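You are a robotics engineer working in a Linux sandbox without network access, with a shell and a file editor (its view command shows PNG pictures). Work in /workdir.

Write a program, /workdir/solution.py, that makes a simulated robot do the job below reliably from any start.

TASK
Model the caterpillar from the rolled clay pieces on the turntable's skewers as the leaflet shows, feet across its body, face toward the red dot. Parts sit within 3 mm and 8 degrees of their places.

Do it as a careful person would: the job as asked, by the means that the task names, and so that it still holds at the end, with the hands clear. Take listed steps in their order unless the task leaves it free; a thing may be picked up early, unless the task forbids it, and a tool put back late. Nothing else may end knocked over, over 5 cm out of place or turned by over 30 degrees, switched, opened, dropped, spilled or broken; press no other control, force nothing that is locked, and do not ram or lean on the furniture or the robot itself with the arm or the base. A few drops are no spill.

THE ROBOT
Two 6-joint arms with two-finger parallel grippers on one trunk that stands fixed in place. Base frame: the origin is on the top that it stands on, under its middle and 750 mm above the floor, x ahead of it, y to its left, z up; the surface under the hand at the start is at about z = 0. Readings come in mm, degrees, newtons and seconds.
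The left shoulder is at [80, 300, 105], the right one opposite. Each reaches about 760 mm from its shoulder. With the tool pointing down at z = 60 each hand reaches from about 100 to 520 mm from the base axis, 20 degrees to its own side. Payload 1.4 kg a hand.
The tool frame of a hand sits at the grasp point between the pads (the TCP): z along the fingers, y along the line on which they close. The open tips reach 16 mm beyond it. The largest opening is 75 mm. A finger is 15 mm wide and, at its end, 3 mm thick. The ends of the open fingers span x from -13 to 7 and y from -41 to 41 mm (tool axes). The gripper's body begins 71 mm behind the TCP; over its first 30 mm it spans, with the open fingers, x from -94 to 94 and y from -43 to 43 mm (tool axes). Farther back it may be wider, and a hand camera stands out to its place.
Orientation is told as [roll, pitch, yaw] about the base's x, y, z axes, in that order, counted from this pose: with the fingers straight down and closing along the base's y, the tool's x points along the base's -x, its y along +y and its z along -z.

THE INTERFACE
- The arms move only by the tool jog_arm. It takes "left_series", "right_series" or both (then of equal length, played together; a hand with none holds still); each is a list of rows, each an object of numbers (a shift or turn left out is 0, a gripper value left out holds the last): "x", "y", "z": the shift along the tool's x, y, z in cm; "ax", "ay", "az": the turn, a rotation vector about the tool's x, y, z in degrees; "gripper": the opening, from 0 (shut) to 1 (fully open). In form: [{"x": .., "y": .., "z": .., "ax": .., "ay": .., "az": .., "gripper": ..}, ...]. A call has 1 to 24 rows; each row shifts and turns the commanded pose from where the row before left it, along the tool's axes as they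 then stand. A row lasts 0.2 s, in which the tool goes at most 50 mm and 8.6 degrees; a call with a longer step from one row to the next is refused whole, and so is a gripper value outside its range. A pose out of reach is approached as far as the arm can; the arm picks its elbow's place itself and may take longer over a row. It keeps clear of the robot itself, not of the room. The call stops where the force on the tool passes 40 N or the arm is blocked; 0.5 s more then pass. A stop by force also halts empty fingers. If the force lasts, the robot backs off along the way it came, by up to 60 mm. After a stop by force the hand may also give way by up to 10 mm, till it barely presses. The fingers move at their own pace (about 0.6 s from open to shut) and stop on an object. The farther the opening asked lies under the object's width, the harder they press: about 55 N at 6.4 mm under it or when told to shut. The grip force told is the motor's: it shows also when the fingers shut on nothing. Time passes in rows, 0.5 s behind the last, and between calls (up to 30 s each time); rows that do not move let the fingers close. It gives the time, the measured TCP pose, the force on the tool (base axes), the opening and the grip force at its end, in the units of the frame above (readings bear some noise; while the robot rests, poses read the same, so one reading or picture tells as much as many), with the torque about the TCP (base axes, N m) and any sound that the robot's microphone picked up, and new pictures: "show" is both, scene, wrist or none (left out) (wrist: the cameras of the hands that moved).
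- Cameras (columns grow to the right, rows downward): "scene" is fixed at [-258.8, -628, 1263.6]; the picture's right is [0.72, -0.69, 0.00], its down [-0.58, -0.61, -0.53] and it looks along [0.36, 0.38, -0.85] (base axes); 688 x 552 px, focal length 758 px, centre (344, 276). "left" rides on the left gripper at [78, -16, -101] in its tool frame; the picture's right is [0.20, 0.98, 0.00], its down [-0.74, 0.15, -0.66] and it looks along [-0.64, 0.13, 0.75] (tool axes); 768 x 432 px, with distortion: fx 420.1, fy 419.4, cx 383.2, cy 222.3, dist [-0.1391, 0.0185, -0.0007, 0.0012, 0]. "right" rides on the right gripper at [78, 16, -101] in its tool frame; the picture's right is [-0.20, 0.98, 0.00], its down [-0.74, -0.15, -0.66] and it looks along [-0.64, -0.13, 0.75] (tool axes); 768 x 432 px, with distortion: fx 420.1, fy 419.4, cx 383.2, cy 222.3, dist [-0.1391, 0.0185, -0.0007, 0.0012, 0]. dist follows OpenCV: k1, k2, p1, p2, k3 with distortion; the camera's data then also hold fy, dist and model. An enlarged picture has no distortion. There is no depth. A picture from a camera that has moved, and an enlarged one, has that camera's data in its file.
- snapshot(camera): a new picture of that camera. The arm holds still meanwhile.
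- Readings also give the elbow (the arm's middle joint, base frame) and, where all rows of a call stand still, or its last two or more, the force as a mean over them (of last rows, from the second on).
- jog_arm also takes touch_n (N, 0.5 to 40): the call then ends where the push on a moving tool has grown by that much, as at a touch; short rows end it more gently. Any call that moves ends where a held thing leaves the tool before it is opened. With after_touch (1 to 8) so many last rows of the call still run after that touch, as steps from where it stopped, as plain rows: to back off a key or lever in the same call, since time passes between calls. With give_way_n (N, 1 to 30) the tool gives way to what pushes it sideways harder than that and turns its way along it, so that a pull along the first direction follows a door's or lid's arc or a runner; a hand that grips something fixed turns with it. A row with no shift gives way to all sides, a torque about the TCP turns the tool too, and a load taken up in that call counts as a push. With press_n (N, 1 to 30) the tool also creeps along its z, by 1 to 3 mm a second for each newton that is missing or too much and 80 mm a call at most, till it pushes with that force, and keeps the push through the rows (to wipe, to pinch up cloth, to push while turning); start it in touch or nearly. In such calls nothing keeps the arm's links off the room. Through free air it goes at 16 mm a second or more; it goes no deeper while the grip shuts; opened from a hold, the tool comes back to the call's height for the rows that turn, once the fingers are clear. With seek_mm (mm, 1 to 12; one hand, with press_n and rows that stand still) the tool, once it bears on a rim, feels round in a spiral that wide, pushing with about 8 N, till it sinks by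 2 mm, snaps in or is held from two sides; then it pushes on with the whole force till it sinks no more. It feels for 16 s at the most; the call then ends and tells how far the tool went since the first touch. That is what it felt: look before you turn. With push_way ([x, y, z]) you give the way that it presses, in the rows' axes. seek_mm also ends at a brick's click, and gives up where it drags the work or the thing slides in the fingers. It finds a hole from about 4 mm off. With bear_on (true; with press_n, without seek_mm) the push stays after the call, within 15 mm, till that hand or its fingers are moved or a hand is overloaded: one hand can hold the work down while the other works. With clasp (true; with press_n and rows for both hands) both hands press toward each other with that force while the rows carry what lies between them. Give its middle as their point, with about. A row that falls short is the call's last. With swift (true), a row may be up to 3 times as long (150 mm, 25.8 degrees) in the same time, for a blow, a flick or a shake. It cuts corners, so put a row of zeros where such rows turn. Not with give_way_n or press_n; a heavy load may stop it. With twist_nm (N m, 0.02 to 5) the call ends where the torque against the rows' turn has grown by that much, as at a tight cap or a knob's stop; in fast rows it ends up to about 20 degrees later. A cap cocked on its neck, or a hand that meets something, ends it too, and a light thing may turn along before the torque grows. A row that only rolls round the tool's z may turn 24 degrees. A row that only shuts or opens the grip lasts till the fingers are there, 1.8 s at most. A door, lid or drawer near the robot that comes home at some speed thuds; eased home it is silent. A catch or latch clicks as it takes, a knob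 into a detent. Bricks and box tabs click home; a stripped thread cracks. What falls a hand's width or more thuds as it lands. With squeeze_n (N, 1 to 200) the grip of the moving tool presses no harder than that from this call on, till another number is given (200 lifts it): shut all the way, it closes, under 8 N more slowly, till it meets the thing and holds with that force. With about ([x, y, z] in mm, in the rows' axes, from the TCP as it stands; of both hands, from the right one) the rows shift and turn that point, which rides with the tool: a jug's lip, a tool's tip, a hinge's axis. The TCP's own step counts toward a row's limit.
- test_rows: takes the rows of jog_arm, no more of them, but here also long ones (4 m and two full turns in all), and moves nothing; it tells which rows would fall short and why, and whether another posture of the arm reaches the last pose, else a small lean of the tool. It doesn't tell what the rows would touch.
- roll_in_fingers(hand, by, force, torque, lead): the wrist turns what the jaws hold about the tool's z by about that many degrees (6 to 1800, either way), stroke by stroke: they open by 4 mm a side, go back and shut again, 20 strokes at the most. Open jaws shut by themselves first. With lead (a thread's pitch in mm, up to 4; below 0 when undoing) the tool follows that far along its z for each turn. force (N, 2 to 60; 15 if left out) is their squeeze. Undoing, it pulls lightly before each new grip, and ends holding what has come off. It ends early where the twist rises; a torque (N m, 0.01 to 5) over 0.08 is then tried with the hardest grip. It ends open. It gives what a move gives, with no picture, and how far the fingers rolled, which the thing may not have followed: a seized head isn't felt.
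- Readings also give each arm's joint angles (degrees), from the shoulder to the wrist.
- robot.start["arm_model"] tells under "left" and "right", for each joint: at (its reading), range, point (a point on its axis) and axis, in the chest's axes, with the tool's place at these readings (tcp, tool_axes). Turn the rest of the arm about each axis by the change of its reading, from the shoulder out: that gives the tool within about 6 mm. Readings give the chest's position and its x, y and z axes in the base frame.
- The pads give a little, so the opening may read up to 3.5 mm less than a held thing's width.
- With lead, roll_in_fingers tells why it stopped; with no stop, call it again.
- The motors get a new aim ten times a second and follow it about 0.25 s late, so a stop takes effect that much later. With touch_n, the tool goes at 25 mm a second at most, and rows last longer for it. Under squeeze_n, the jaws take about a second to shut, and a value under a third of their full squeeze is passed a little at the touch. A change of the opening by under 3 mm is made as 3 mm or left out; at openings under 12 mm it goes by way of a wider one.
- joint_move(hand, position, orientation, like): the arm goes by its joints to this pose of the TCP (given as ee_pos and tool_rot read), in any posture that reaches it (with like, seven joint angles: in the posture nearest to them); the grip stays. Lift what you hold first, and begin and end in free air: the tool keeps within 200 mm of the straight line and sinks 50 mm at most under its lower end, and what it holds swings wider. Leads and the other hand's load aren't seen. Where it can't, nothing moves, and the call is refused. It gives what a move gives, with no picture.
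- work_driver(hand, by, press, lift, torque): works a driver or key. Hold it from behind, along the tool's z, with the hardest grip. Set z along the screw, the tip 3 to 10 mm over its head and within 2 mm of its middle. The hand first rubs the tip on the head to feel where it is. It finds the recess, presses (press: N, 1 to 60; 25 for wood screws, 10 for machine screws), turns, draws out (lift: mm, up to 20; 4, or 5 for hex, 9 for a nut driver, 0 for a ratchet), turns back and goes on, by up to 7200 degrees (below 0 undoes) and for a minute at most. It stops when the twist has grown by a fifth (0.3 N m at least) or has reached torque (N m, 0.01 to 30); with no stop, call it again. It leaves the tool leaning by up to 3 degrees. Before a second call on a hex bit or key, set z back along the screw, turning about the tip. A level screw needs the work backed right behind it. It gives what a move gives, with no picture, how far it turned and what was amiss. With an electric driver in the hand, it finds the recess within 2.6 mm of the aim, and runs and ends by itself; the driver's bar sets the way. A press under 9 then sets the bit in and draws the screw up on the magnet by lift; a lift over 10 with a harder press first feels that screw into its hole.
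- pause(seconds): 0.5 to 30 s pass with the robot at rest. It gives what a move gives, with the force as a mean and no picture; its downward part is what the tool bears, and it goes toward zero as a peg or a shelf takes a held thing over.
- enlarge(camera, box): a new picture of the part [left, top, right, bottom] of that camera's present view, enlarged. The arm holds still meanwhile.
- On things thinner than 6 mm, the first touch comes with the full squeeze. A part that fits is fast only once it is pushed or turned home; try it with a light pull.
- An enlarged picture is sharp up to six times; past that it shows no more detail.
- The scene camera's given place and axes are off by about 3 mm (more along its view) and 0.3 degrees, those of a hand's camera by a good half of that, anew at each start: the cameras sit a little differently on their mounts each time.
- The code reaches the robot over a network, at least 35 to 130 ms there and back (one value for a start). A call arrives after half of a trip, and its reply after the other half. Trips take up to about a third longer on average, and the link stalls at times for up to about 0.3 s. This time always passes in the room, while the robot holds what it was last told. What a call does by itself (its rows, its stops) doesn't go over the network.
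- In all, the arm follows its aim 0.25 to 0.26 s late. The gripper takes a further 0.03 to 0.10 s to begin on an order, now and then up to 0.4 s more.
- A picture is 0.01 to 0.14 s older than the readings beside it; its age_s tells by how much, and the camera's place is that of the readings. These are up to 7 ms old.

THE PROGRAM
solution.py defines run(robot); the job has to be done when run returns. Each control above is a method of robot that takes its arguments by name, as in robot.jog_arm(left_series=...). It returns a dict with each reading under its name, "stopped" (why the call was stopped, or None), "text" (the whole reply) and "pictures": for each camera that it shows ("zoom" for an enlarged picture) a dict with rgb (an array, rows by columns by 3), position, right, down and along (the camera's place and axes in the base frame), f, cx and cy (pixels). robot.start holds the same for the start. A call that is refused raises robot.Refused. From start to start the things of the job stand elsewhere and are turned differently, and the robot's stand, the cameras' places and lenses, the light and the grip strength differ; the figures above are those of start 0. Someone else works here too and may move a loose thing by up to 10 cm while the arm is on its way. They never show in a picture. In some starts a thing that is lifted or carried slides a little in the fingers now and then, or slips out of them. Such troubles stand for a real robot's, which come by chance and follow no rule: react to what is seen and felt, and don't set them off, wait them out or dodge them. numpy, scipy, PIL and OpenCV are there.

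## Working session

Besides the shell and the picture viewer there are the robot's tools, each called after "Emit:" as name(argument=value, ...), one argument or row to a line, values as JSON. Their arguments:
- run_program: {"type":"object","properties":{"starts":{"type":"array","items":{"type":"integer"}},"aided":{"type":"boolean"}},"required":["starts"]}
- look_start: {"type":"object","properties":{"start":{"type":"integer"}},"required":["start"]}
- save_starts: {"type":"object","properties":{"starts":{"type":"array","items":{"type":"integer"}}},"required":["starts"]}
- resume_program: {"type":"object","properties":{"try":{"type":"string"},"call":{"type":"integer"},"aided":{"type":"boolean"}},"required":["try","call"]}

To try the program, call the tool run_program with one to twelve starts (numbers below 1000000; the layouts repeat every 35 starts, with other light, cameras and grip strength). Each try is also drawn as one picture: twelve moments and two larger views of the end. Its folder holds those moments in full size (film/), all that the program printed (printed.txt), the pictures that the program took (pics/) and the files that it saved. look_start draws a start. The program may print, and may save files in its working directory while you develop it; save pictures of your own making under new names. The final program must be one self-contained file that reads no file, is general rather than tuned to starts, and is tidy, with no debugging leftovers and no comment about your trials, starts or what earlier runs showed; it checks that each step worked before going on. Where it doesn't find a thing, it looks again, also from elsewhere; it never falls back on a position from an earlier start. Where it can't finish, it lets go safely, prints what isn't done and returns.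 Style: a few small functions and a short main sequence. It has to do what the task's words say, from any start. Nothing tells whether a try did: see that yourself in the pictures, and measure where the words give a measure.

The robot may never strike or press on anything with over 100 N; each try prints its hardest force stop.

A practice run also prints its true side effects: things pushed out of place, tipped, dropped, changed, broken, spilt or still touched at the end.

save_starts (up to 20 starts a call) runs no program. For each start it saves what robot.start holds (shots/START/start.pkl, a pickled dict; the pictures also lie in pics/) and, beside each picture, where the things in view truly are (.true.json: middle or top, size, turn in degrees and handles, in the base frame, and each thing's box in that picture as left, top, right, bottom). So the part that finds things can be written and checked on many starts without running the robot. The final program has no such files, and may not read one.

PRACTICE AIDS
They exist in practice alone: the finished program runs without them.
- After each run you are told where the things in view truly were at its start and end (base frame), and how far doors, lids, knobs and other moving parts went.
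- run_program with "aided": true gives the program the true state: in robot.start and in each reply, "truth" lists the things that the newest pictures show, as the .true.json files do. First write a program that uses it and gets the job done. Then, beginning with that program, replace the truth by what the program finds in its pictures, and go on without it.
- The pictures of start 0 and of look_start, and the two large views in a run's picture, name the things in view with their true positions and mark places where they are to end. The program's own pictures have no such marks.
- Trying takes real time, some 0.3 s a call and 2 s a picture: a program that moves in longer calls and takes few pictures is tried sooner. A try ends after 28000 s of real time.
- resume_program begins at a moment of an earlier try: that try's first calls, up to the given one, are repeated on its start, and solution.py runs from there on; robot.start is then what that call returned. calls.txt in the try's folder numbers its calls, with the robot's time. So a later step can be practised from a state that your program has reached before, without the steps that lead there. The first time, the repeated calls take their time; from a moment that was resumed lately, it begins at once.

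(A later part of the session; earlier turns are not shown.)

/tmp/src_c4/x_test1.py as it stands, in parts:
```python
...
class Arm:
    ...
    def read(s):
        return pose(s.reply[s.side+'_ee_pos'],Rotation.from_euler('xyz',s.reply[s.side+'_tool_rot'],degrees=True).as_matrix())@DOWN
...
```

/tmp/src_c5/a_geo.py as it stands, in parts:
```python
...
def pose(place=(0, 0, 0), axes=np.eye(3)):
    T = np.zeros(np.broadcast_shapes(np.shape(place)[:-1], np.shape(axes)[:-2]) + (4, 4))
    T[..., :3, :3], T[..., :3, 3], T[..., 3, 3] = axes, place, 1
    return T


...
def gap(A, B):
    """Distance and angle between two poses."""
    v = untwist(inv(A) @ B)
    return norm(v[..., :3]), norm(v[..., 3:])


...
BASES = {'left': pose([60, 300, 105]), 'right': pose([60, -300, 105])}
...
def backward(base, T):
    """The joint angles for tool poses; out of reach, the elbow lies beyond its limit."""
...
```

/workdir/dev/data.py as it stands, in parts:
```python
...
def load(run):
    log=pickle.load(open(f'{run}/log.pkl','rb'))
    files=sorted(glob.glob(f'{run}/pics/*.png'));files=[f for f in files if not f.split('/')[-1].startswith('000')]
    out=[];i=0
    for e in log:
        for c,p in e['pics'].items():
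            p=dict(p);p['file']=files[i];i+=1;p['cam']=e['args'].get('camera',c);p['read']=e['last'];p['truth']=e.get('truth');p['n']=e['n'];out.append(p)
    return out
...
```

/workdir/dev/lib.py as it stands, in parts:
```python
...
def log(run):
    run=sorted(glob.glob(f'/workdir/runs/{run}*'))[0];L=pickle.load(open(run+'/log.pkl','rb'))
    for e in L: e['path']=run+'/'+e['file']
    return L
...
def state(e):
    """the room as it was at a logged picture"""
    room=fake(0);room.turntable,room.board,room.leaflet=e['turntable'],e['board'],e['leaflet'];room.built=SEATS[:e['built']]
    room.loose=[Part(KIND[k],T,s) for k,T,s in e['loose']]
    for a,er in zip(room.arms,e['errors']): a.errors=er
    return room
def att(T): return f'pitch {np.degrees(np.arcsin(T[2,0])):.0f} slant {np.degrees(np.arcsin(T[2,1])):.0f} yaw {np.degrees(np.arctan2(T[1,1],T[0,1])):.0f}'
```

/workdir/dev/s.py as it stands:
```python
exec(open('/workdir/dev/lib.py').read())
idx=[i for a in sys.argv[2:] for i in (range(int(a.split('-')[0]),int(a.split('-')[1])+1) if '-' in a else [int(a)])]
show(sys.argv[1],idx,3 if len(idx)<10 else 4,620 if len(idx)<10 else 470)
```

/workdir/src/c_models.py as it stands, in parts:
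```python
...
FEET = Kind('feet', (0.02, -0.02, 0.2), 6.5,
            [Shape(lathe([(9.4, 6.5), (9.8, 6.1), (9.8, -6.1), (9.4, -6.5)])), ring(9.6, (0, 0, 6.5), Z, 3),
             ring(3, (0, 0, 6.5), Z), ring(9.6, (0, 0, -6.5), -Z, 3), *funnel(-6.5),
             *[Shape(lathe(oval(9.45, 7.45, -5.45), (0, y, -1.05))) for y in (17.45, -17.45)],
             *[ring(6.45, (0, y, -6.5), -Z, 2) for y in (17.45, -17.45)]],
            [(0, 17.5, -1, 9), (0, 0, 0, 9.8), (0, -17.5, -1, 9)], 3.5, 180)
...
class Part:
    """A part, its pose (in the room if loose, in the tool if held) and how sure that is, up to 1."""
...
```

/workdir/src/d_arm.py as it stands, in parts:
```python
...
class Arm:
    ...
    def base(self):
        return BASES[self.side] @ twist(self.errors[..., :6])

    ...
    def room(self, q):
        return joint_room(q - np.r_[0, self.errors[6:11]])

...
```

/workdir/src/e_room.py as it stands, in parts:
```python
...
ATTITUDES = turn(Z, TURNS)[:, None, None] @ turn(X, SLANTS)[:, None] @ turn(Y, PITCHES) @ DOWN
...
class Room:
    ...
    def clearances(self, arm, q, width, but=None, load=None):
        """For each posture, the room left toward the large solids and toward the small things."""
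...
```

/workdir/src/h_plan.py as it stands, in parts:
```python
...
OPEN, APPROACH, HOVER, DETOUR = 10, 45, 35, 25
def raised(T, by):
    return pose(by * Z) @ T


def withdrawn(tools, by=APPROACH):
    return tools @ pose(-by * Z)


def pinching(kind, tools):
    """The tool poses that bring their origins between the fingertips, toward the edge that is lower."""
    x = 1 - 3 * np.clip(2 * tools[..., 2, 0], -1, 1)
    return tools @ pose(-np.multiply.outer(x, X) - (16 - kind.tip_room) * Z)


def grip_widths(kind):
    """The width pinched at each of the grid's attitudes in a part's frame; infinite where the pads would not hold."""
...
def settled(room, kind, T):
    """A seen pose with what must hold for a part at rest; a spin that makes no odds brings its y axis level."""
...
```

```bash
cd /workdir && cat src/i_task.py
```

```text
# ---------------------------------------------------------------- the steps

def is_sure(kind, fit):
    tilt_error = np.sqrt(np.diag(np.linalg.inv(fit.certainty)))[3:5].max()
    return kind in (BOBBLE, FEELER) or fit.marks > (kind is HEAD) and tilt_error < 5


def examine(room, part):
    """Look closely at a sighted part, from more sides till it is sure which way it lies. None if it is not there."""
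    kind, found = part.kind, []
    for bearing, slant in zip(DICE.uniform(0, 360) + np.array([0, 90, 210, 330]), (8, 50, 50, 50)):
        place = part.pose[:3, 3]
        arm = room.view(place, (200, 250, 320), apply(turn(Z, bearing) @ turn(Y, slant), Z))
        notice(room, arm.look())
        nearby = {norm(p.pose[:3, 3] - place): p for p in room.loose if p.kind is kind}
        part = nearby[min(nearby)] if min(nearby, default=np.inf) < 25 else part
        fit = recognise(arm.look(part.pose[:3, 3], kind.radius + 10), kind, pose(part.pose[:3, 3]), [4, 8, 100, 100])
        threaded = norm(apply(room.turntable, SKEWERS)[:, :2] - fit.pose[:2, 3]).min() < 5
        if fit.quality > 0.55 and not threaded:
            found = [Part(kind, settled(room, kind, fit.pose), 1 if is_sure(kind, fit) else 0.9)]
        if found[0].examined() if found else fit.quality < 0.4:
            break
    room.loose = best_parts(room, found + [other for other in room.loose if other is not part])
    return found[0] if found else None


def find(room, kind):
    """Examine the likeliest sighting of a kind; failing that, survey anew and then search the hidden places."""
    for attempt in range(60):
        sightings = [part for part in room.loose if part.kind is kind]
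        part = sightings and examine(room, max(sightings, key=lambda part: part.score + DICE.uniform(0, 0.1)))
        if part:
            return part
        if attempt == 0:
            survey(room)
        elif len(room.unseen):
            search(room)
        else:
            break
    raise Trouble(f'no {kind.name} is to be seen')


def look_again(room, arm, part, spread):
    """The pose of a part that should be near where it was; None if it is not."""
    picture = arm.look(part.pose[:3, 3], part.kind.radius + 10)
    for other in room.built_parts(part):
        picture = picture.behind(other.kind.solids, other.pose)
    fit = recognise(picture, part.kind, part.pose, spread)
    return fit.pose if fit.quality > 0.5 else None


def ease(arm, goal, within=1):
    """Go gently to a pose near things; True if the tool got there, or touched only just short of it."""
    for _ in range(2):
        with suppress(Stopped):
            arm.straight(goal, within, touch_n=10)
        if gap(arm.tool(), goal)[0] < 4:
            return True
    return False


def approach(room, part, onward):
    """Bring open fingers before a part and see that it lies as planned; gives the arm, its goal and the part's width."""
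    kind = part.kind
    for _ in range(3):
        arm, tool, width = best_grasp(room, part, onward)
        arm.grip(width + OPEN)
        room.travel(arm, backward(arm.base(), withdrawn(tool)))
        planned, seen = part.pose, look_again(room, arm, part, [3, 2, 25, 25] if kind is FEELER else [3, 2, 8, 8])
        if seen is None:
            break
        part.pose = seen if kind is not FEELER else settled(room, kind, seen)
        if gap(seen, planned)[0] < 6 and (kind.difference(part.pose, planned) < 8 or not part.examined()):
            return arm, pose(seen[:3, 3] - planned[:3, 3]) @ tool, width
    raise Trouble(f'the {kind.name} does not lie as it did')


def grasp(room, part, onward):
    arm, tool, width = approach(room, part, onward)
    arm.straight(withdrawn(tool, 20), 2)
    if ease(arm, tool):
        arm.grip(0)
        if abs(arm.width() + 1.5 - width) < 4:
            arm.load = Part(part.kind, inv(arm.tool()) @ part.pose)
            arm.load.pose[1, 3] = 0
            return arm
    release(arm, width)
    raise Trouble(f'the fingers missed the {part.kind.name}')


def release(arm, width):
    arm.load = None
    arm.grip(width + OPEN)
    arm.straight(withdrawn(arm.tool()))


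def measure_load(room, arm):
    """See how the part sits in the fingers; gives by how much that has changed."""
    kind, before = arm.load.kind, arm.load.pose
    seen = look_again(room, arm, Part(kind, arm.tool() @ before), [3, 3, 12, 12]) if arm.holds() else None
    if seen is None:
        raise Trouble(f'the {kind.name} has slipped')
    arm.load.pose = inv(arm.tool()) @ seen
    return gap(arm.load.pose, before)[0], kind.difference(arm.load.pose, before)


def set_down(room, arm, onward):
    tool = best_rest(room, arm, onward)
    room.travel(arm, backward(arm.base(), raised(tool, APPROACH)))
    ease(arm, tool)
    room.loose.append(Part(arm.load.kind, pose((arm.tool() @ arm.load.pose)[:3, 3]), 0.9))
    release(arm, arm.width())


def take_up(room, part, onward):
    arm = grasp(room, part, onward)
    room.loose = [other for other in room.loose if other is not part]
    arm.straight(raised(arm.tool(), APPROACH))
    measure_load(room, arm)
    return arm


def make_room(room, part):
    """Move a close neighbour away from a part that cannot be taken."""
    near = [other for other in room.loose if other is not part and gap(other.pose, part.pose)[0] < 100]
    if not near:
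        raise Trouble(f'the {part.kind.name} is out of reach')
    other = examine(room, min(near, key=lambda other: gap(other.pose, part.pose)[0] + DICE.uniform(0, 30)))
    if other:
        with suppress(Crowded):
            set_down(room, take_up(room, other, any_grip(room.arms)), any_grip(room.arms))


def fetch(room, seat):
    """Take up a part in a grip that can seat it, setting it down and taking it anew till it is so."""
    for _ in range(8):
        part, onward = find(room, seat.kind), onward_costs(room, seat)
        try:
            arm = take_up(room, part, with_detour(onward) if part.examined() else any_grip(room.arms))
        except Crowded:
            make_room(room, part)
            continue
        if part.examined() and best_seating(room, arm, seat):
            return arm
        set_down(room, arm, onward)
    raise Trouble(f'no grip serves to seat the {seat.kind.name}')


def sight_turntable(room, arm):
    """Where the turntable stands as this camera sees it from here."""
    fit = Fit([arm.look()], room.model(), room.turntable, [2.5, 0.6], (10, 6, 4, 3))
    if fit.quality < 0.55:
        raise Trouble('the turntable is not where it was')
    return fit.pose


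def sight_seat(room, arm, seat):
    """The seat's pose as the camera sees it from here: a feeler goes by the head, all else by the turntable."""
    turntable = sight_turntable(room, arm)
    if seat.kind is not FEELER:
        return turntable @ seat.pose
    head = turntable @ HEAD_SEAT.pose
    picture = arm.look(head[:3, 3], 36)
    if arm.load:
        picture = picture.behind(FEELER.solids, arm.tool() @ arm.load.pose)
    fit = recognise(picture, HEAD, head, [1.5, 1.5, 2, 5])
    if fit.quality < 0.5:
        raise Trouble('the head cannot be made out')
    return pose((fit.pose @ inv(HEAD_SEAT.pose) @ seat.pose)[:3, 3], turntable[:3, :3])


def tool_for(arm, goal):
    """The tool pose that brings the load to a goal with the least turn."""
    period = arm.load.kind.period
    tools = goal @ turn(Z, np.arange(0, 360, period if period > 15 else 1)) @ inv(arm.load.pose)
    return tools[gap(tools, arm.tool())[1].argmin()]


def thread_on(room, arm, seat):
    """Line the load up over its seat, see that it threads on, lower it and let go."""
    seating = best_seating(room, arm, seat)
    if not seating:
        raise Trouble(f'the {seat.kind.name} cannot be seated in this grip')
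    tool, height = seating
    room.travel(arm, backward(arm.base(), raised(tool, seat.depth + HOVER)))
    for _ in range(4):
        measure_load(room, arm)
        goal = sight_seat(room, arm, seat)
        arm.straight(raised(tool_for(arm, goal), seat.depth + 8), 1.5)
        measure_load(room, arm)
        tool, entered = tool_for(arm, goal), max(seat.depth - 8, height)
        arm.straight(raised(tool, seat.depth + 3), 0.7)
        if ease(arm, raised(tool, entered), 1.5) and np.less(measure_load(room, arm), (3, 10)).all():
            for above in np.linspace(entered, height, 2 + int(seat.depth / 20))[1:]:
                ease(arm, raised(tool, above), 0.9 if seat.kind is FEELER else 2)
            room.built.append(seat)
            return release(arm, arm.width())
        arm.straight(raised(tool, seat.depth + HOVER))
    raise Trouble(f'the {seat.kind.name} does not thread on')


def stands_upright(room, eye, knob, goal):
    """A feeler is loose in its hole. It may lean a little more inward, where the higher rim holds it."""
    knob = eye + (knob - eye) * (goal - eye)[2] / (knob - eye)[2]
    return norm((knob - goal - 0.8 * unit((apply(room.turntable, SKEWERS[0]) - goal) * [1, 1, 0]))) < 2.9


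def inspect(room, seat):
    """The part that is on a seat, if any, and whether it sits true."""
    kind = seat.kind
    steepness, spread = (3, [2.5, 1.5, 6, 6]) if kind is FEELER else (1.2, [1, 4, 4, 30])
    arm = room.view((room.turntable @ seat.pose)[:3, 3], (200, 250, 320), steepness * Z - room.turntable[:3, 1])
    goal = sight_seat(room, arm, seat)
    seen = look_again(room, arm, Part(kind, goal), spread)
    if seen is None or norm((seen - goal)[:2, 3]) > 8 or angle(seen[:3, 2], Z) > 25:
        return None, False
    if kind is FEELER:
        true = stands_upright(room, arm.eye()[:3, 3], seen[:3, 3], goal[:3, 3])
    else:
        true = kind.period == 15 or kind.difference(seen, goal) < 5
    return Part(kind, seen), true and (seen - goal)[2, 3] < 2.5


def straighten(room, seat, part):
    """Take hold of a part on its seat, and turn or press it home."""
    arm = grasp(room, part, any_grip(room.arms))
    try:
        measure_load(room, arm)
        goal = room.turntable @ seat.pose
        goal[:2, 3] = (arm.tool() @ arm.load.pose)[:2, 3]
        ease(arm, raised(tool_for(arm, goal), 0.5), 0.8)
    finally:
        release(arm, arm.width())


def replant(room, seat, part):
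    """Draw a leaning feeler out and stand it in again."""
    room.built.remove(seat)
    part = Part(FEELER, pose(part.pose[:3, 3]), 0.9)
    thread_on(room, take_up(room, part, onward_costs(room, seat)), seat)


def doubt(room, seat, within=65):
    """Have a seat inspected next, and then those so near it whose parts can turn or lean."""
    near = [other for other in room.built if other.kind in (FEET, HEAD, FEELER) and gap(other.pose, seat.pose)[0] < within]
    room.doubted = list(dict.fromkeys([seat] + near + room.doubted))


def put_on(room, seat):
    thread_on(room, fetch(room, seat), seat)
    doubt(room, seat)


def verify(room, seat):
    """Note whether a seat's part is on it, and set it right if need be. A part once seen on a skewer stays there."""
    covered = seat.kind is FEET and SEATS[SEATS.index(seat) + 4] in room.built
    part, true = (None, False) if covered else inspect(room, seat)
    room.doubted.remove(seat)
    if part:
        room.faults[seat] = 0 if true else room.faults.get(seat, 0) + 1
    stays = part or seat in room.faults and seat.kind is not FEELER
    room.built = [other for other in room.built if other is not seat] + [seat] * bool(stays)
    if part and 0 < room.faults[seat] < 7:
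        doubt(room, seat)
        (replant if seat.kind is FEELER else straighten)(room, seat, part)


def back_off(arm):
    """Rise straight up, as far as the arm can, to above the skewers."""
    for height in (240, 200, 160, 120, 80):
        with suppress(OutOfReach):
            return arm.straight(raised(arm.tool(), max(height - arm.tool()[2, 3], 10)))


def recover(room):
    """Get clear, find out what has moved, and empty the hand."""
    back_off(room.busy)
    for arm in room.arms:
        if arm.load:
            arm.grip(0)
            arm.load = arm.load if arm.holds() else None
    survey(room)
    for arm in room.arms:
        if arm.load:
            set_down(room, arm, any_grip([arm]))


def prepare(room):
    """Calibrate both arms on the turntable and survey the table; begin anew if things move meanwhile."""
    for _ in range(5):
        try:
            room.turntable = None
            for arm in room.arms:
                room.travel(arm, overlook(arm))
            for arm in room.arms:
                calibrate(room, arm)
            if not room.arms[0].learn(find_turntable(room, room.arms[0]), room.turntable):
                raise Trouble('the turntable was moved')
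            survey(room)
            return True
        except Trouble as trouble:
            print(f'{trouble}; looking again')
    return False


def build(room):
    """Put on the parts in their order and inspect them; after any trouble, look round and go on."""
    troubles = recoveries = 0
    for _ in range(200):
        todo = room.doubted + [seat for seat in SEATS if seat not in room.built]
        if not todo or troubles > 15:
            return
        try:
            if recoveries < troubles:
                recover(room)
                recoveries = troubles
            (verify if room.doubted else put_on)(room, todo[0])
        except Trouble as trouble:
            print(f'{trouble}; looking again')
            doubt(room, todo[0], np.inf)
            troubles += 1


def withdraw(room):
    """Set down what a hand still holds, and get the arms out of the way."""
    for _ in range(3):
        with suppress(Trouble):
            if any(arm.load for arm in room.arms):
                recover(room)
            return room.travel(room.busy, overlook(room.busy))


def report(room):
    missing = [seat.kind.name for seat in SEATS if seat not in room.built]
    askew = [seat.kind.name for seat in room.built if room.faults.get(seat, 1)]
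    print(f'Not done. Missing: {missing}. Not seen to sit true: {askew}.' if missing or askew else 'The caterpillar is done.')


def run(robot):
    room = Room(robot)
    if prepare(room):
        build(room)
    withdraw(room)
    report(room)
```

```bash
cd /workdir && grep -n -i "bobble\|best_rest\|TROUBLE\|STOP" runs/019_start37/dev.txt | cut -c1-210 | sed -n 1,90p
```

```text
11:[94 t169 v34] best_rest [245.4  71.   30.2] pitch 10 slant -0 tilt 0
208:[424 t632 v126] best_rest [190.9 125.4  29.2] pitch 40 slant -0 tilt 3
210:[429 t650 v126] put_on TROUBLE OutOfReach the left arm falls short ['put_on', 'fetch', 'set_down', 'release', 'straight', 'straight', 'follow']
240:[505 t755 v153]    examine bobble q0.98 m2 at [ 100.7 -188.3   10.9] tilt 179 moved [-1.3 -0.3  3.1] 179.3 true [112.0, -196.0, 9.0] 180 151.0
250:[512 t768 v153] best_grasp bobble 45.0 left pitch 20 slant -8 21.0
251:[516 t778 v154]    approach bobble q1.00 m2 at [ 101.4 -187.8   11.8] tilt 180 moved [0.6 0.5 1.3] 0.4 true [112.0, -196.0, 9.0] 180 151.0
254:[523 t786 v155]    measure_load bobble q1.00 m2 at [ 102.2 -187.2   49.4] tilt 179 moved [ 0.7  0.4 -0.3] 0.8 true [112.0, -196.0, 47.0] 179 151.0
256:[523 t786 v155] best_rest [200.2  51.4  29.5] pitch -40 slant 0 tilt 119
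258:[533 t804 v157]    examine bobble q0.97 m2 at [190.9  31.1  20.1] tilt 163 moved [0.9 1.1 2.3] 163.3 true [198.0, 23.0, 19.0] 164 -6.0
259:[533 t804 v157] best_grasp bobble 40.9 left pitch -44 slant -3 21.0
260:[536 t810 v158]    approach bobble q1.00 m0 at [191.1  28.9  20.4] tilt 165 moved [ 0.3 -2.1 -0.1] 1.4 true [198.0, 23.0, 19.0] 164 -6.0
263:[545 t819 v159]    measure_load bobble q1.00 m0 at [189.7  29.9  63.4] tilt 163 moved [ 0.1  0.1 -0.2] 2.0 true [196.0, 24.0, 62.0] 163 -4.0
265:[545 t819 v159] best_rest [254.1  99.8  29. ] pitch 40 slant -0 tilt 80
267:[553 t834 v161]    examine bobble q0.91 m0 at [246.7  92.5  19.5] tilt 44 moved [0.7 0.5 1.7] 43.7 true [253.0, 84.0, 21.0] 75 134.0
268:[554 t840 v161] best_grasp bobble 2.9 right pitch -10 slant 0 21.0
269:[558 t850 v162]    approach bobble q1.00 m0 at [250.1  93.1  21.6] tilt 1 moved [3.4 0.6 3.8] 0.9 true [253.0, 84.0, 21.0] 75 134.0
272:[569 t861 v163]    measure_load bobble q1.00 m0 at [250.7  91.5  62.2] tilt 2 moved [ 0.7 -0.1 -0.3] 0.7 true [253.0, 84.0, 61.0] 75 133.0
275:[571 t865 v164]    measure_load bobble q1.00 m0 at [323.9 -91.9 160.4] tilt 0 moved [ 0.1 -0.  -0. ] 0.5 true [328.0, -96.0, 161.0] 77 107.0
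278:[575 t868 v166]    measure_load bobble q1.00 m0 at [325.1 -94.4 128.6] tilt 0 moved [-0.1  0.   0. ] 0.3 true [330.0, -99.0, 129.0] 77 107.0
281:[580 t872 v167]    measure_load bobble q0.67 m0 at [329.4 -95.6 117.5] tilt 1 moved [ 3.8 -0.9  4.6] 0.7 true [330.0, -99.0, 124.0] 82 106.0
282:[582 t873 v168]    measure_load bobble q0.67 m0 at [326.8 -96.5 150.2] tilt 1 moved [-0.4  0.1  0.6] 0.7 true [328.0, -101.0, 155.0] 80 106.0
285:[586 t875 v170]    measure_load bobble q0.65 m0 at [324.6 -93.  129.6] tilt 1 moved [-0.5  0.1  0.6] 1.3 true [326.0, -98.0, 134.0] 81 107.0
288:[595 t882 v171]    measure_load bobble q0.61 m0 at [322.2 -93.9 111.4] tilt 1 moved [-0.6 -0.2  0. ] 2.1 true [321.0, -97.0, 118.0] 111 97.0
290:[598 t886 v171] put_on bobble DONE cpu 143 rss 318
292:[601 t888 v173]    inspect bobble q0.04 m0 at [325.1 -94.  106. ] tilt 0 moved [-0.4 -0.1 -4.6] 2.3 true [277.0, -129.0, 55.0] 141 52.0
293:[601 t888 v173] inspect bobble False None
294:[604 t893 v175]    examine bobble q1.00 m0 at [ 385.5 -447.3   19.1] tilt 0 moved [-0.5 -1.3  1.3] 1.4 true [399.0, -449.0, 19.0] 0 -104.0
295:[604 t893 v175] best_grasp bobble 1.9 right pitch -10 slant 0 21.0
296:[607 t898 v176]    approach bobble q1.00 m0 at [ 386.1 -447.7   19.2] tilt 1 moved [ 0.5 -0.4  1.4] 0.7 true [399.0, -449.0, 19.0] 0 -104.0
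299:[618 t909 v177]    measure_load bobble q1.00 m0 at [ 385.1 -448.1   61. ] tilt 1 moved [-0.3 -0.7 -0.1] 0.5 true [399.0, -449.0, 61.0] 1 -104.0
302:[620 t914 v178]    measure_load bobble q0.98 m0 at [324.5 -94.4 160. ] tilt 1 moved [ 0.2  0.1 -0.2] 0.5 true [331.0, -101.0, 162.0] 1 3.0
305:[623 t916 v180]    measure_load bobble q0.98 m0 at [324.4 -91.7 127.9] tilt 1 moved [-0. -0.  0.] 0.8 true [331.0, -98.0, 129.0] 0 3.0
308:[626 t918 v181]    measure_load bobble q1.00 m0 at [324.6 -91.4 113.5] tilt 0 moved [-0.1 -0.1  0.1] 0.5 true [332.0, -97.0, 115.0] 1 4.0
310:[629 t922 v181] put_on bobble DONE cpu 150 rss 318
312:[632 t924 v183]    inspect bobble q1.00 m0 at [325.3 -93.4 110.4] tilt 0 moved [-0.3  0.2 -0.1] 0.2 true [331.0, -98.0, 112.0] 0 4.0
313:[632 t924 v183] inspect bobble True [-0.2 -0.3 -0.1 -0.1 -0.1 -0.2]
315:[660 t971 v197]    examine bobble q0.97 m2 at [ 267.6 -122.1   55.3] tilt 141 moved [-0.4 -0.1  1.5] 141.3 true [277.0, -129.0, 55.0] 141 52.0
316:[661 t978 v197] best_grasp bobble 35.2 right pitch -60 slant -6 21.0
317:[665 t988 v198]    approach bobble q1.00 m0 at [ 269.1 -122.1   57.6] tilt 140 moved [ 1.5 -0.   1.1] 1.0 true [277.0, -129.0, 55.0] 141 52.0
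320:[671 t995 v199]    measure_load bobble q1.00 m0 at [ 268.6 -120.8   98.7] tilt 140 moved [ 0.8  1.5 -0.2] 0.3 true [276.0, -129.0, 96.0] 141 54.0
322:[671 t995 v199] best_rest [226.1  84.6  29.7] pitch 40 slant 0 tilt 40
324:[680 t1013 v201]    examine bobble q0.09 m0 at [233.5  82.2  26. ] tilt 40 moved [-3.2  0.6  4.6] 40.4 true [268.0, 57.0, 19.0] 141 112.0
326:[710 t1062 v215]    examine bobble q1.00 m0 at [ 138.4 -403.2   18.9] tilt 1 moved [ 0.4 -1.2  1.1] 1.4 true [152.0, -408.0, 19.0] 0 -55.0
327:[710 t1062 v215] best_grasp bobble 1.3 right pitch -0 slant 8 21.0
328:[713 t1067 v216]    approach bobble q1.00 m0 at [ 138.8 -403.1   19. ] tilt 0 moved [0.4 0.  1.2] 0.4 true [152.0, -408.0, 19.0] 0 -55.0
331:[718 t1073 v217]    measure_load bobble q1.00 m0 at [ 138.  -401.6   61.8] tilt 1 moved [-0.5 -0.   0.1] 1.0 true [151.0, -407.0, 62.0] 0 -55.0
334:[720 t1079 v218]    measure_load bobble q1.00 m0 at [ 320.6 -139.3  148.3] tilt 1 moved [ 0.3 -0.  -0.3] 1.2 true [328.0, -145.0, 151.0] 2 71.0
337:[724 t1081 v220]    measure_load bobble q1.00 m0 at [ 320.1 -136.3  123. ] tilt 1 moved [-0. -0.  0.] 0.6 true [327.0, -142.0, 125.0] 2 71.0
340:[733 t1088 v221]    measure_load bobble q1.00 m0 at [ 320.  -136.8  106.7] tilt 1 moved [-0.  -0.   0.1] 0.5 true [327.0, -142.0, 109.0] 4 71.0
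342:[736 t1092 v221] put_on bobble DONE cpu 187 rss 319
344:[739 t1094 v223]    inspect bobble q1.00 m0 at [ 320.8 -138.1  103.8] tilt 0 moved [ 0.6 -0.5 -0.1] 1.5 true [328.0, -143.0, 105.0] 0 71.0
345:[739 t1094 v223] inspect bobble True [ 0.5  0.6 -0.1 -0.1 -0.   1.5]
346:[743 t1102 v225]    examine bobble q0.99 m2 at [263.   63.5  20.3] tilt 141 moved [-1.  -0.5  2.5] 140.9 true [268.0, 57.0, 19.0] 141 112.0
347:[743 t1102 v225] best_grasp bobble 37.0 right pitch -41 slant 9 21.0
348:[747 t1113 v226]    approach bobble q1.00 m0 at [264.4  63.5  21.9] tilt 138 moved [1.4 0.1 1.4] 2.6 true [268.0, 57.0, 19.0] 141 112.0
351:[755 t1120 v227]    measure_load bobble q1.00 m0 at [266.3  61.2  64.3] tilt 137 moved [ 1.5 -1.1  1.3] 1.2 true [268.0, 56.0, 62.0] 141 111.0
353:[755 t1120 v227] best_rest [195.9  76.7  30.8] pitch 40 slant 8 tilt 57
355:[764 t1138 v229]    examine bobble q1.00 m0 at [207.1  77.5  22.1] tilt 0 moved [-0.9 -0.5  4.3] 0.4 true [213.0, 70.0, 21.0] 53 -154.0
356:[764 t1138 v229] best_grasp bobble 1.4 right pitch -10 slant 8 21.0
357:[767 t1146 v230]    approach bobble q0.80 m0 at [206.4  78.9  20.9] tilt 0 moved [-0.8  1.4 -1.2] 0.6 true [213.0, 70.0, 21.0] 53 -154.0
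360:[772 t1153 v231]    measure_load bobble q0.67 m0 at [206.1  76.4  59.4] tilt 1 moved [ 0.8 -0.1  0.3] 0.8 true [212.0, 68.0, 59.0] 54 -154.0
363:[774 t1158 v232]    measure_load bobble q0.67 m0 at [ 306.9 -171.9  148.6] tilt 0 moved [-0. -0.  0.] 1.3 true [316.0, -178.0, 149.0] 53 -118.0
366:[779 t1161 v234]    measure_load bobble q0.79 m0 at [ 308.8 -174.7  117.5] tilt 1 moved [-0.1 -0.1  0.2] 0.9 true [318.0, -181.0, 119.0] 53 -118.0
369:[790 t1170 v235]    measure_load bobble q1.00 m0 at [ 312.  -171.3  108.1] tilt 1 moved [3.1 2.7 8.2] 0.9 true [322.0, -174.0, 109.0] 87 -179.0
370:[792 t1172 v236]    measure_load bobble q1.00 m0 at [ 310.  -182.2  149.3] tilt 4 moved [ 0.3  0.4 -0.3] 1.1 true [319.0, -187.0, 150.0] 86 -174.0
373:[796 t1174 v238]    measure_load bobble q1.00 m0 at [ 309.7 -177.   116.2] tilt 1 moved [-0.1 -0.2  0.2] 0.5 true [319.0, -182.0, 117.0] 83 -144.0
377:[809 t1186 v238] put_on TROUBLE OutOfReach the right arm falls short ['put_on', 'thread_on', 'ease', 'straight', 'straight', 'follow']
379:[837 t1225 v250] best_rest TROUBLE OutOfReach no free place to set the bobble down ['best_rest']
380:[837 t1225 v250] recover TROUBLE OutOfReach no free place to set the bobble down ['recover', 'set_down', 'best_rest']
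382:[863 t1271 v261] best_rest [246.4  81.5  26.7] pitch 40 slant -0 tilt 51
385:[880 t1310 v261] recover TROUBLE OutOfReach the right arm falls short ['recover', 'set_down', 'release', 'straight', 'straight', 'follow']
388:[910 t1365 v275]    inspect bobble q0.20 m0 at [ 308.6 -175.8   93.1] tilt 0 moved [-0.4  0.1 -5.9] 6.7 true [331.0, -98.0, 112.0] 0 4.0
389:[910 t1365 v275] inspect bobble False None
390:[913 t1369 v277]    examine bobble q1.00 m2 at [234.4  88.2  18.6] tilt 141 moved [-1.6  0.2  0.8] 141.3 true [239.0, 79.0, 19.0] 141 136.0
391:[913 t1369 v277] best_grasp bobble 35.0 left pitch -51 slant 6 21.0
392:[916 t1375 v278]    approach bobble q1.00 m0 at [234.8  86.4  20.8] tilt 138 moved [ 0.4 -1.8  0.3] 2.8 true [239.0, 79.0, 19.0] 141 136.0
395:[921 t1382 v279]    measure_load bobble q1.00 m0 at [235.8  88.4  62.4] tilt 138 moved [ 0.7  0.2 -0.3] 0.8 true [239.0, 81.0, 61.0] 141 136.0
397:[921 t1382 v279] best_rest [199.4 102.9  28.7] pitch 40 slant 0 tilt 47
399:[929 t1398 v281]    examine bobble q0.22 m0 at [191.4  85.7  27.8] tilt 76 moved [-6.2 -7.9  6.3] 76.3 true [196.0, 56.0, 19.0] 141 -167.0
401:[957 t1446 v294]    examine bobble q0.97 m2 at [188.4  62.9  21. ] tilt 141 moved [ 0.4 -1.1  3.2] 141.1 true [196.0, 56.0, 19.0] 141 -167.0
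402:[959 t1460 v294] best_grasp bobble 38.0 left pitch -41 slant 0 21.0
403:[963 t1470 v295]    approach bobble q1.00 m0 at [187.9  61.2  20.4] tilt 140 moved [-0.5 -1.7 -0.1] 1.3 true [196.0, 56.0, 19.0] 141 -167.0
406:[970 t1478 v296]    measure_load bobble q1.00 m0 at [187.1  61.9  62.4] tilt 138 moved [ 0.2 -0.  -0.2] 2.2 true [195.0, 56.0, 61.0] 140 -167.0
408:[970 t1478 v296] best_rest [211.4 111.1  28.3] pitch 40 slant -0 tilt 57
410:[983 t1499 v298]    examine bobble q1.00 m0 at [209.3 102.9  19.2] tilt 1 moved [-0.7  0.9  1.4] 1.4 true [216.0, 93.0, 21.0] 53 -84.0
411:[984 t1505 v298] best_grasp bobble 2.5 right pitch -0 slant -0 21.0
412:[988 t1514 v299]    approach bobble q1.00 m0 at [213.  101.7  21.3] tilt 1 moved [ 3.6 -1.2  3.5] 0.6 true [216.0, 93.0, 21.0] 53 -84.0
415:[997 t1523 v300]    measure_load bobble q1.00 m0 at [212.5 100.7  61.2] tilt 1 moved [ 0.1 -0.5  0.3] 0.3 true [216.0, 93.0, 60.0] 53 -84.0
418:[999 t1528 v301]    measure_load bobble q1.00 m0 at [ 310.2 -174.1  147.6] tilt 2 moved [-0.  0.  0.] 0.3 true [317.0, -178.0, 149.0] 56 -126.0
421:[1005 t1532 v303]    measure_load bobble q1.00 m0 at [ 310.3 -177.1  116.8] tilt 0 moved [-0.   0.   0.1] 0.3 true [317.0, -181.0, 118.0] 54 -127.0
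```

```bash
cd /workdir && sed -n 700,712p runs/019_start37/calls.txt | cut -c1-260; cat runs/019_start*/dev.txt | grep " straight " | awk '{print $5,$6}' | sort | uniq -c | sort -k2,2 -k3,3n | awk '{printf "%s:%s x%s; ", $2,$3,$1}'; echo; sed -n 205,212p runs/019_start37/dev.txt | cut -c1-200; sed -n 320,324p runs/019_start37/dev.txt | cut -c1-200;  sed -n 366,386p runs/019_start37/dev.txt | cut -c1-200
```

```text
700 1007.6 s jog_arm
701 1008.6 s jog_arm
702 1009.8 s jog_arm
703 1012.7 s jog_arm
704 1012.8 s enlarge
705 1013.3 s enlarge
706 1019.7 s jog_arm
707 1022.1 s jog_arm
708 1022.2 s enlarge
709 1023.9 s jog_arm
710 1024.0 s enlarge
711 1026.8 s jog_arm
712 1026.9 s enlarge
0.7:1 x7; 0.7:2 x5; 0.7:3 x12; 0.7:4 x10; 0.7:5 x4; 0.7:6 x27; 0.8:1 x1; 0.8:3 x1; 0.9:1 x2; 0.9:2 x1; 0.9:3 x1; 0.9:4 x1; 0.9:5 x1; 1:1 x15; 1:2 x31; 1:3 x18; 1:4 x14; 1:5 x9; 1:6 x29; 1.5:1 x28; 1.5:2 x40; 1.5:3 x24; 1.5:4 x27; 1.5:5 x5; 1.5:6 x10; 2:1 x145; 2:2 x66; 2:3 x19; 2:4 x5; 2:5 x3; 2:6 x5; 
[421 t630 v125]       straight 1 2 err [-0.2  0.3 -0.7] 0.5deg F [ 0.5 -0.1 -0.3] 45.0
[424 t632 v126]    measure_load brown ball q1.00 m1 at [329.  392.9  57.9] tilt 84 moved [-0.1  0.3 -0.1] 0.9 true [329.0, 385.0, 58.0] 84 -20.0
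[424 t632 v126] best_seating none
[424 t632 v126] best_rest [190.9 125.4  29.2] pitch 40 slant -0 tilt 3
[427 t648 v126]       straight 1 1 err [-0.2 -0.5 -0.4] 0.4deg F [ 0.2 -0.4  1.2] 33.0
[429 t650 v126] put_on TROUBLE OutOfReach the left arm falls short ['put_on', 'fetch', 'set_down', 'release', 'straight', 'straight', 'follow']
[459 t693 v137] survey 7 bobbl 0.75 [ 102 -186] colla 0.70 [ 306 -238] feele 0.67 [ 176 -304] bobbl 0.65 [ 386 -446] feele 0.65 [ 250 -364] head 0.59 [ 280 -478] brown 0.52 [198 122]
[461 t705 v138] sight_turntable [ 0.5  0.1 -0.3  0.1 -0.1  0.1]
[671 t995 v199]    measure_load bobble q1.00 m0 at [ 268.6 -120.8   98.7] tilt 140 moved [ 0.8  1.5 -0.2] 0.3 true [276.0, -129.0, 96.0] 141 54.0
[671 t995 v199] best_seating none
[671 t995 v199] best_rest [226.1  84.6  29.7] pitch 40 slant 0 tilt 40
[675 t1008 v199]       straight 1 3 err [ 0.1 -0.6 -0.1] 0.3deg F [ 1.1 -0.5  0.3] 20.0
[680 t1013 v201]    examine bobble q0.09 m0 at [233.5  82.2  26. ] tilt 40 moved [-3.2  0.6  4.6] 40.4 true [268.0, 57.0, 19.0] 141 112.0
[779 t1161 v234]    measure_load bobble q0.79 m0 at [ 308.8 -174.7  117.5] tilt 1 moved [-0.1 -0.1  0.2] 0.9 true [318.0, -181.0, 119.0] 53 -118.0
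[783 t1165 v234]       straight 0.7 4 err [ 0.2  0.  -0.4] 0.3deg F [-0.6  0.3 -0.1] 20.0
[789 t1170 v234]       straight 1.5 6 err [ 0.1  0.4 -1.4] 0.3deg F [-0.3  3.2  3.2] 20.0
[790 t1170 v235]    measure_load bobble q1.00 m0 at [ 312.  -171.3  108.1] tilt 1 moved [3.1 2.7 8.2] 0.9 true [322.0, -174.0, 109.0] 87 -179.0
[792 t1172 v236]    measure_load bobble q1.00 m0 at [ 310.  -182.2  149.3] tilt 4 moved [ 0.3  0.4 -0.3] 1.1 true [319.0, -187.0, 150.0] 86 -174.0
[793 t1172 v237] sight_turntable [ 1.5  0.9  0.  -0.1 -0.2 -0.3]
[795 t1174 v237]       straight 1.5 2 err [ 0.6 -0.6 -0.7] 0.3deg F [ 0.   0.4 -0.2] 20.0
[796 t1174 v238]    measure_load bobble q1.00 m0 at [ 309.7 -177.   116.2] tilt 1 moved [-0.1 -0.2  0.2] 0.5 true [319.0, -182.0, 117.0] 83 -144.0
[800 t1178 v238]       straight 0.7 4 err [0.7 0.1 0.1] 0.2deg F [ 0.2 -0.4  0.1] 20.0
[806 t1183 v238]       straight 1.5 6 err [3.7 2.2 0.9] 0.8deg F [2.8 2.4 6.8] 20.0
[809 t1186 v238]       straight 1.5 3 err [-21.6 -17.6  -5.5] 7.1deg F [-0.5 -0.1  0.4] 19.5
[809 t1186 v238] put_on TROUBLE OutOfReach the right arm falls short ['put_on', 'thread_on', 'ease', 'straight', 'straight', 'follow']
[837 t1225 v250] survey 4 colla 0.69 [ 306 -238] feele 0.65 [ 176 -306] feele 0.64 [ 250 -364] head 0.60 [ 280 -478]
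[837 t1225 v250] best_rest TROUBLE OutOfReach no free place to set the bobble down ['best_rest']
[837 t1225 v250] recover TROUBLE OutOfReach no free place to set the bobble down ['recover', 'set_down', 'best_rest']
[863 t1271 v261] survey 4 colla 0.69 [ 306 -238] feele 0.66 [ 176 -304] feele 0.64 [ 250 -364] head 0.61 [ 280 -478]
[863 t1271 v261] best_rest [246.4  81.5  26.7] pitch 40 slant -0 tilt 51
[872 t1303 v261]       straight 1 6 err [ 0.6 -1.3  5.4] 0.8deg F [ -1.5 -10.2  17.2] 19.2
[878 t1308 v261]       straight 1 6 err [ 0.7 -0.6  2.2] 0.6deg F [ -4.2 -15.8  29.8] 19.2
[880 t1310 v261] recover TROUBLE OutOfReach the right arm falls short ['recover', 'set_down', 'release', 'straight', 'straight', 'follow']
[907 t1352 v273] survey 5 colla 0.69 [ 308 -238] bobbl 0.65 [236  86] feele 0.65 [ 178 -306] feele 0.64 [ 250 -364] head 0.61 [ 280 -478]
```

```bash
cd /workdir && cat > /tmp/p1.py <<'E'
exec(open('/workdir/dev/lib.py').read())
L=log('019_start37')
for i in (238,126,261):
    e=L[i];room=state(e);arm=[a for a in room.arms if a.side==e['side']][0]
    print(i,e['side'],e['tool'][:3,3],att(e['tool']),backward(BASES[e['side']],e['reading']), e['load'][1][:3,3])
E
python3 /tmp/p1.py; grep -h "falls short\|balk" runs/01[5-9]*/dev.txt | cut -c1-220 | sed 's/^\[[^]]*\]//' | sort | uniq -c | sort -rn | head -30
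```

```text
238 right [ 307.71 -180.62  119.43] pitch -10 slant 10 yaw 149 [21.51  5.38 98.92 70.7  14.57 36.14] [-3.75 -0.46  4.12]
126 left [328.24 390.45  64.51] pitch -42 slant 0 yaw 157 [  2.8   -8.06 130.09  39.13  37.36  56.75] [2.69 0.   6.4 ]
261 right [ 282.32 -559.23  368.18] pitch 36 slant 20 yaw -89 [ -69.77   -0.39   65.07   81.13   30.16 -111.18] [-3.57 -0.4   3.88]
     80        balk right hand would fall short: row 14, 15 (row 14: the arm would meet the robot's body; short by 35.0 mm and 0.0
     80        balk right hand would fall short: row 14, 15 (row 14: the arm would meet the robot's body; short by 33.0 mm and 0.0
     80        balk right hand would fall short: row 14 (row 14: the arm would meet the robot's body; short by 39.0 mm and 0.0 deg
     80        balk right hand would fall short: row 14 (row 14: the arm would meet the robot's body; short by 38.0 mm and 0.0 deg
     63        balk right hand would fall short: row 13, 14, 15 (row 13: the arm would meet the robot's body; short by 6.0 mm and 
     61        balk right hand would fall short: row 13, 14, 15 (row 13: the arm would meet the robot's body; short by 5.0 mm and 
     56        balk right hand would fall short: row 14, 15 (row 14: the arm would meet the robot's body; short by 43.0 mm and 0.0
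     52        balk right hand would fall short: row 13, 14, 15 (row 13: the arm would meet the robot's body; short by 7.0 mm and 
     46        balk right hand would fall short: row 13, 14, 15 (row 13: the arm would meet the robot's body; short by 8.0 mm and 
     46        balk right hand would fall short: row 13, 14, 15 (row 13: the arm would meet the robot's body; short by 4.0 mm and 
     38        balk right hand would fall short: row 13, 14, 15 (row 13: the arm would meet the robot's body; short by 11.0 mm and
     35        balk right hand would fall short: row 13, 14, 15 (row 13: the arm would meet the robot's body; short by 9.0 mm and 
     34        balk right hand would fall short: row 13, 14, 15 (row 13: the arm would meet the robot's body; short by 10.0 mm and
     27        balk right hand would fall short: row 13, 14, 15 (row 13: the arm would meet the robot's body; short by 3.0 mm and 
     23        balk right hand would fall short: row 13, 14, 15 (row 13: the arm would meet the robot's body; short by 13.0 mm and
     22        balk right hand would fall short: row 13, 14, 15 (row 13: the arm would meet the robot's body; short by 14.0 mm and
     19        balk right hand would fall short: row 4, 5, 6, 7, 8, 9, 10, 11, 12, 13, 14, 15 (row 4: the arm would meet the robot
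     19        balk right hand would fall short: row 13, 14, 15 (row 13: the arm would meet the robot's body; short by 18.0 mm and
     19        balk right hand would fall short: row 13, 14, 15 (row 13: the arm would meet the robot's body; short by 12.0 mm and
     18        balk right hand would fall short: row 13, 14, 15 (row 13: the arm would meet the robot's body; short by 16.0 mm and
     17        balk right hand would fall short: row 13, 14, 15 (row 13: the arm would meet the robot's body; short by 17.0 mm and
     16        balk right hand would fall short: row 13, 14, 15 (row 13: the arm would meet the robot's body; short by 36.0 mm and
     16        balk right hand would fall short: row 13, 14, 15 (row 13: the arm would meet the robot's body; short by 28.0 mm and
     16        balk right hand would fall short: row 13, 14, 15 (row 13: the arm would meet the robot's body; short by 21.0 mm and
     15        balk right hand would fall short: row 13, 14, 15 (row 13: the arm would meet the robot's body; short by 19.0 mm and
     13        balk right hand would fall short: row 13, 14, 15 (row 13: the arm would meet the robot's body; short by 30.0 mm and
     12        balk right hand would fall short: row 13, 14, 15 (row 13: the arm would meet the robot's body; short by 23.0 mm and
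     12        balk right hand would fall short: row 13, 14, 15 (row 13: the arm would meet the robot's body; short by 15.0 mm and
     11        balk right hand would fall short: row 13, 14, 15 (row 13: the arm would meet the robot's body; short by 39.0 mm and
     11        balk right hand would fall short: row 13, 14, 15 (row 13: the arm would meet the robot's body; short by 20.0 mm and
```

```bash
cd /workdir && grep -n "feet" runs/019_start19/dev.txt | grep "examine" | grep -v "q0\.[0-4]" | cut -c1-200 | tail -5; grep -n "TROUBLE" runs/019_start19/dev.txt | head -5 | cut -c1-200; cat /tmp/o5.py; python3 - <<'E'
import json,glob
for f in glob.glob('/workdir/shots/19/pics/*scene.true.json')+glob.glob('/workdir/shots/26/pics/*scene.true.json'):
    for t in json.load(open(f)):
        if 'feet' in t['name'] or 'leaflet' in t['name'] or 'turntable' in t['name'] or 'board' in t['name']: print(t)
E
```

```text
436:[1339 t2143 v655]    examine feet q0.73 m1 at [648.4 216.5   7.5] tilt 0 moved [-1.6  0.5  1. ] 70.4 true [640.0, 230.0, 7.0] 0 70.0
468:[1441 t2307 v709]    examine feet q0.81 m1 at [648.2 219.6   6.5] tilt 1 moved [-1.8 -0.4  0. ] 70.5 true [640.0, 230.0, 7.0] 0 70.0
501:[1542 t2470 v761]    examine feet q0.72 m1 at [647.4 218.9   6.3] tilt 0 moved [-2.6  0.9 -0.2] 70.5 true [640.0, 230.0, 7.0] 0 70.0
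554:[1701 t2747 v845]    examine feet q0.77 m2 at [648.4 217.1   7.3] tilt 0 moved [-1.6  1.1  0.8] 70.4 true [640.0, 230.0, 7.0] 0 70.0
617:[1885 t3074 v944]    examine feet q0.61 m1 at [647.3 217.7  10.2] tilt 4 moved [-2.7  1.7  3.7] 68.5 true [640.0, 230.0, 7.0] 0 70.0
106:[308 t470 v110] best_grasp TROUBLE Crowded no way to take the feet ['best_grasp']
107:[308 t470 v110] make_room TROUBLE Trouble the feet is out of reach ['make_room']
108:[308 t470 v110] put_on TROUBLE Trouble the feet is out of reach ['put_on', 'fetch', 'make_room']
138:[409 t631 v164] best_grasp TROUBLE Crowded no way to take the feet ['best_grasp']
139:[409 t631 v164] make_room TROUBLE Trouble the feet is out of reach ['make_room']
exec(open('/workdir/dev/lib.py').read())
np.set_printoptions(precision=0)
done=[]
for n in range(35):
    f=glob.glob(f'/workdir/shots/{n}/pics/*scene*true.json')[0];T=json.load(open(f));T=T if isinstance(T,list) else T['things']
    t=[t for t in T if 'turntable' in t['name']]
    if not t: print(n,'?');continue
    t=t[0];key=np.array([*t['centre'][:2],t['yaw']])
    if any(norm(key-k)<25 for k in done): continue
    done.append(key);room=fake(0);room.turntable=pose([*key[:2],46])@turn(Z,key[2]);room.board=pose([key[0]-20,key[1],0]);room.leaflet=room.board@pose([167,0,0])
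    out=[]
    for nb in (13,14):
        room.built=SEATS[:nb];seat=SEATS[nb];on=onward_costs(room,seat)
        cs=[grasp_costs(room,Part(FEELER,room.board@pose([0,y,18.4])@turn(Z,a)@turn(Y,-81)),on)[1].min() for y in (-220,220) for a in range(0,360,45)]
        re=grasp_costs(room,Part(FEELER,room.turntable@seat.pose),on)[1].min()
        out+=[np.sort(cs)[:6],f'replant {re:.0f}']
    print(n,key,*out)Traceback (most recent call last):
  File "<stdin>", line 4, in <module>
TypeError: string indices must be integers, not 'str'
```

```bash
cd /workdir && cat > /tmp/p2.py <<'E'
exec(open('/workdir/dev/lib.py').read())
for n in (19,26):
    T=json.load(open(glob.glob(f'/workdir/shots/{n}/pics/*scene*true.json')[0]))['things']
    for t in T:
        if any(k in t['name'] for k in('feet','leaflet','turntable','board')): print(n,{k:v for k,v in t.items() if k!='box'})
L=log('019_start19');e=L[110];room=state(e);print(room.turntable[:3,3],room.board[:3,3],room.leaflet)
p=Part(FEET,e['fits'][-1][3]);p.pose=settled(room,FEET,p.pose);print(p.pose)
room.loose=[q for q in room.loose if gap(q.pose,p.pose)[0]>20]
tools=pinching(FEET,p.pose@ATTITUDES);w=grip_widths(FEET)
for arm in room.arms:
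    q=backward(arm.base(),tools);r=arm.room(q);ok=np.isfinite(w)&(r>2)&(tools[...,2,2]<.1)
    print(arm.side,ok.sum())
    for i in zip(*np.nonzero(ok)):
        out=[]
        for T in (withdrawn(tools[i]),tools[i],raised(tools[i],APPROACH)):
            qq=backward(arm.base(),T);out+=[arm.room(qq),*np.ravel(room.clearances(arm,qq[None],w[i]+OPEN,p))]
        print(att(tools[i]),w[i],q[i],np.array(out))
E
python3 /tmp/p2.py; python3 dev/s.py 019_start19 109-110
```

```text
19 {'name': 'modelling turntable', 'centre': [371.0, -15.0, 74.0], 'size': [224.0, 224.0, 128.0], 'yaw': -90.0, 'tilt': 0, 'foot_top_z': [10.0, 138.0]}
19 {'name': 'pair of clay feet', 'centre': [350.0, 208.0, 17.0], 'size': [20.0, 53.0, 13.0], 'yaw': -125.0, 'tilt': 0, 'foot_top_z': [10.0, 23.0]}
19 {'name': 'pair of clay feet', 'centre': [357.0, 394.0, 13.0], 'size': [20.0, 53.0, 13.0], 'yaw': -43.0, 'tilt': 23, 'foot_top_z': [-3.0, 29.0]}
19 {'name': 'pair of clay feet', 'centre': [640.0, 230.0, 7.0], 'size': [20.0, 53.0, 13.0], 'yaw': 70.0, 'tilt': 0, 'foot_top_z': [0.0, 13.0]}
19 {'name': 'pair of clay feet', 'centre': [188.0, 401.0, 12.0], 'size': [20.0, 53.0, 13.0], 'yaw': -151.0, 'tilt': 16, 'foot_top_z': [-2.0, 26.0]}
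19 {'name': 'caterpillar ware board', 'centre': [351.0, -15.0, 12.0], 'size': [800.0, 320.0, 24.0], 'yaw': -90.0, 'tilt': 0, 'foot_top_z': [0.0, 24.0]}
26 {'name': 'modelling turntable', 'centre': [376.0, -156.0, 74.0], 'size': [224.0, 224.0, 128.0], 'yaw': -90.0, 'tilt': 0, 'foot_top_z': [10.0, 138.0]}
26 {'name': 'pair of clay feet', 'centre': [662.0, 130.0, 7.0], 'size': [20.0, 53.0, 13.0], 'yaw': 85.0, 'tilt': 0, 'foot_top_z': [0.0, 13.0]}
26 {'name': 'pair of clay feet', 'centre': [198.0, 53.0, 17.0], 'size': [20.0, 53.0, 13.0], 'yaw': -149.0, 'tilt': 0, 'foot_top_z': [10.0, 23.0]}
26 {'name': 'pair of clay feet', 'centre': [249.0, 106.0, 17.0], 'size': [20.0, 53.0, 13.0], 'yaw': -87.0, 'tilt': 0, 'foot_top_z': [10.0, 23.0]}
26 {'name': 'pair of clay feet', 'centre': [168.0, 171.0, 7.0], 'size': [20.0, 53.0, 13.0], 'yaw': -70.0, 'tilt': 0, 'foot_top_z': [0.0, 13.0]}
26 {'name': 'caterpillar ware board', 'centre': [356.0, -156.0, 12.0], 'size': [800.0, 320.0, 24.0], 'yaw': -90.0, 'tilt': 0, 'foot_top_z': [0.0, 24.0]}
[379.19 -26.11  46.  ] [360.15 -26.64  -0.  ] [[  1.     0.     0.   533.12]
 [ -0.     1.     0.   -30.32]
 [ -0.    -0.     1.     0.  ]
 [  0.     0.     0.     1.  ]]
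[[  0.33  -0.94  -0.   646.47]
 [  0.94   0.33  -0.   219.28]
 [  0.    -0.     1.     6.5 ]
 [  0.     0.     0.     1.  ]]
left 7
pitch -90 slant 0 yaw 71 20.0 [ -1.85  48.93 119.53 -77.64 -17.94   0.09] [   1.46 -103.5   -38.4     8.95 -103.5   -39.19   16.66  -58.5     5.54]
pitch -80 slant 0 yaw 71 20.0 [ -2.32  41.84 117.35 -57.9  -17.21  -3.03] [ 24.18 -73.14  -8.35  28.7  -80.95  -2.25  37.08 -35.95  33.89]
pitch -70 slant 0 yaw 71 20.0 [ -2.96  37.71 111.36 -37.44 -15.82  -5.8 ] [ 47.4  -41.14  -7.99  49.16 -56.53  34.62  57.73 -21.55  22.32]
pitch -60 slant 0 yaw 71 20.0 [ -3.72  36.97 101.93 -17.09 -13.93  -8.09] [ 64.45 -18.51 -17.88  69.5  -30.99  25.51  75.2    3.99  16.79]
pitch -50 slant 0 yaw 71 20.0 [ -4.55  39.64  89.18   3.01 -11.7   -9.83] [ 76.55  10.41 -11.66  77.44 -15.12  17.22  77.43  -1.03  25.11]
pitch -40 slant 0 yaw 71 20.0 [ -5.39  45.8   72.45  23.47  -9.31 -11.04] [63.74  1.51 16.06 65.93 -8.09 22.73 56.96 -8.09 43.43]
pitch -30 slant 0 yaw 71 20.0 [ -6.2   57.02  47.92  46.59  -6.88 -11.74] [ 40.25  -7.4   47.95  42.82 -14.87  39.37  30.61 -14.87  66.7 ]
right 0
```

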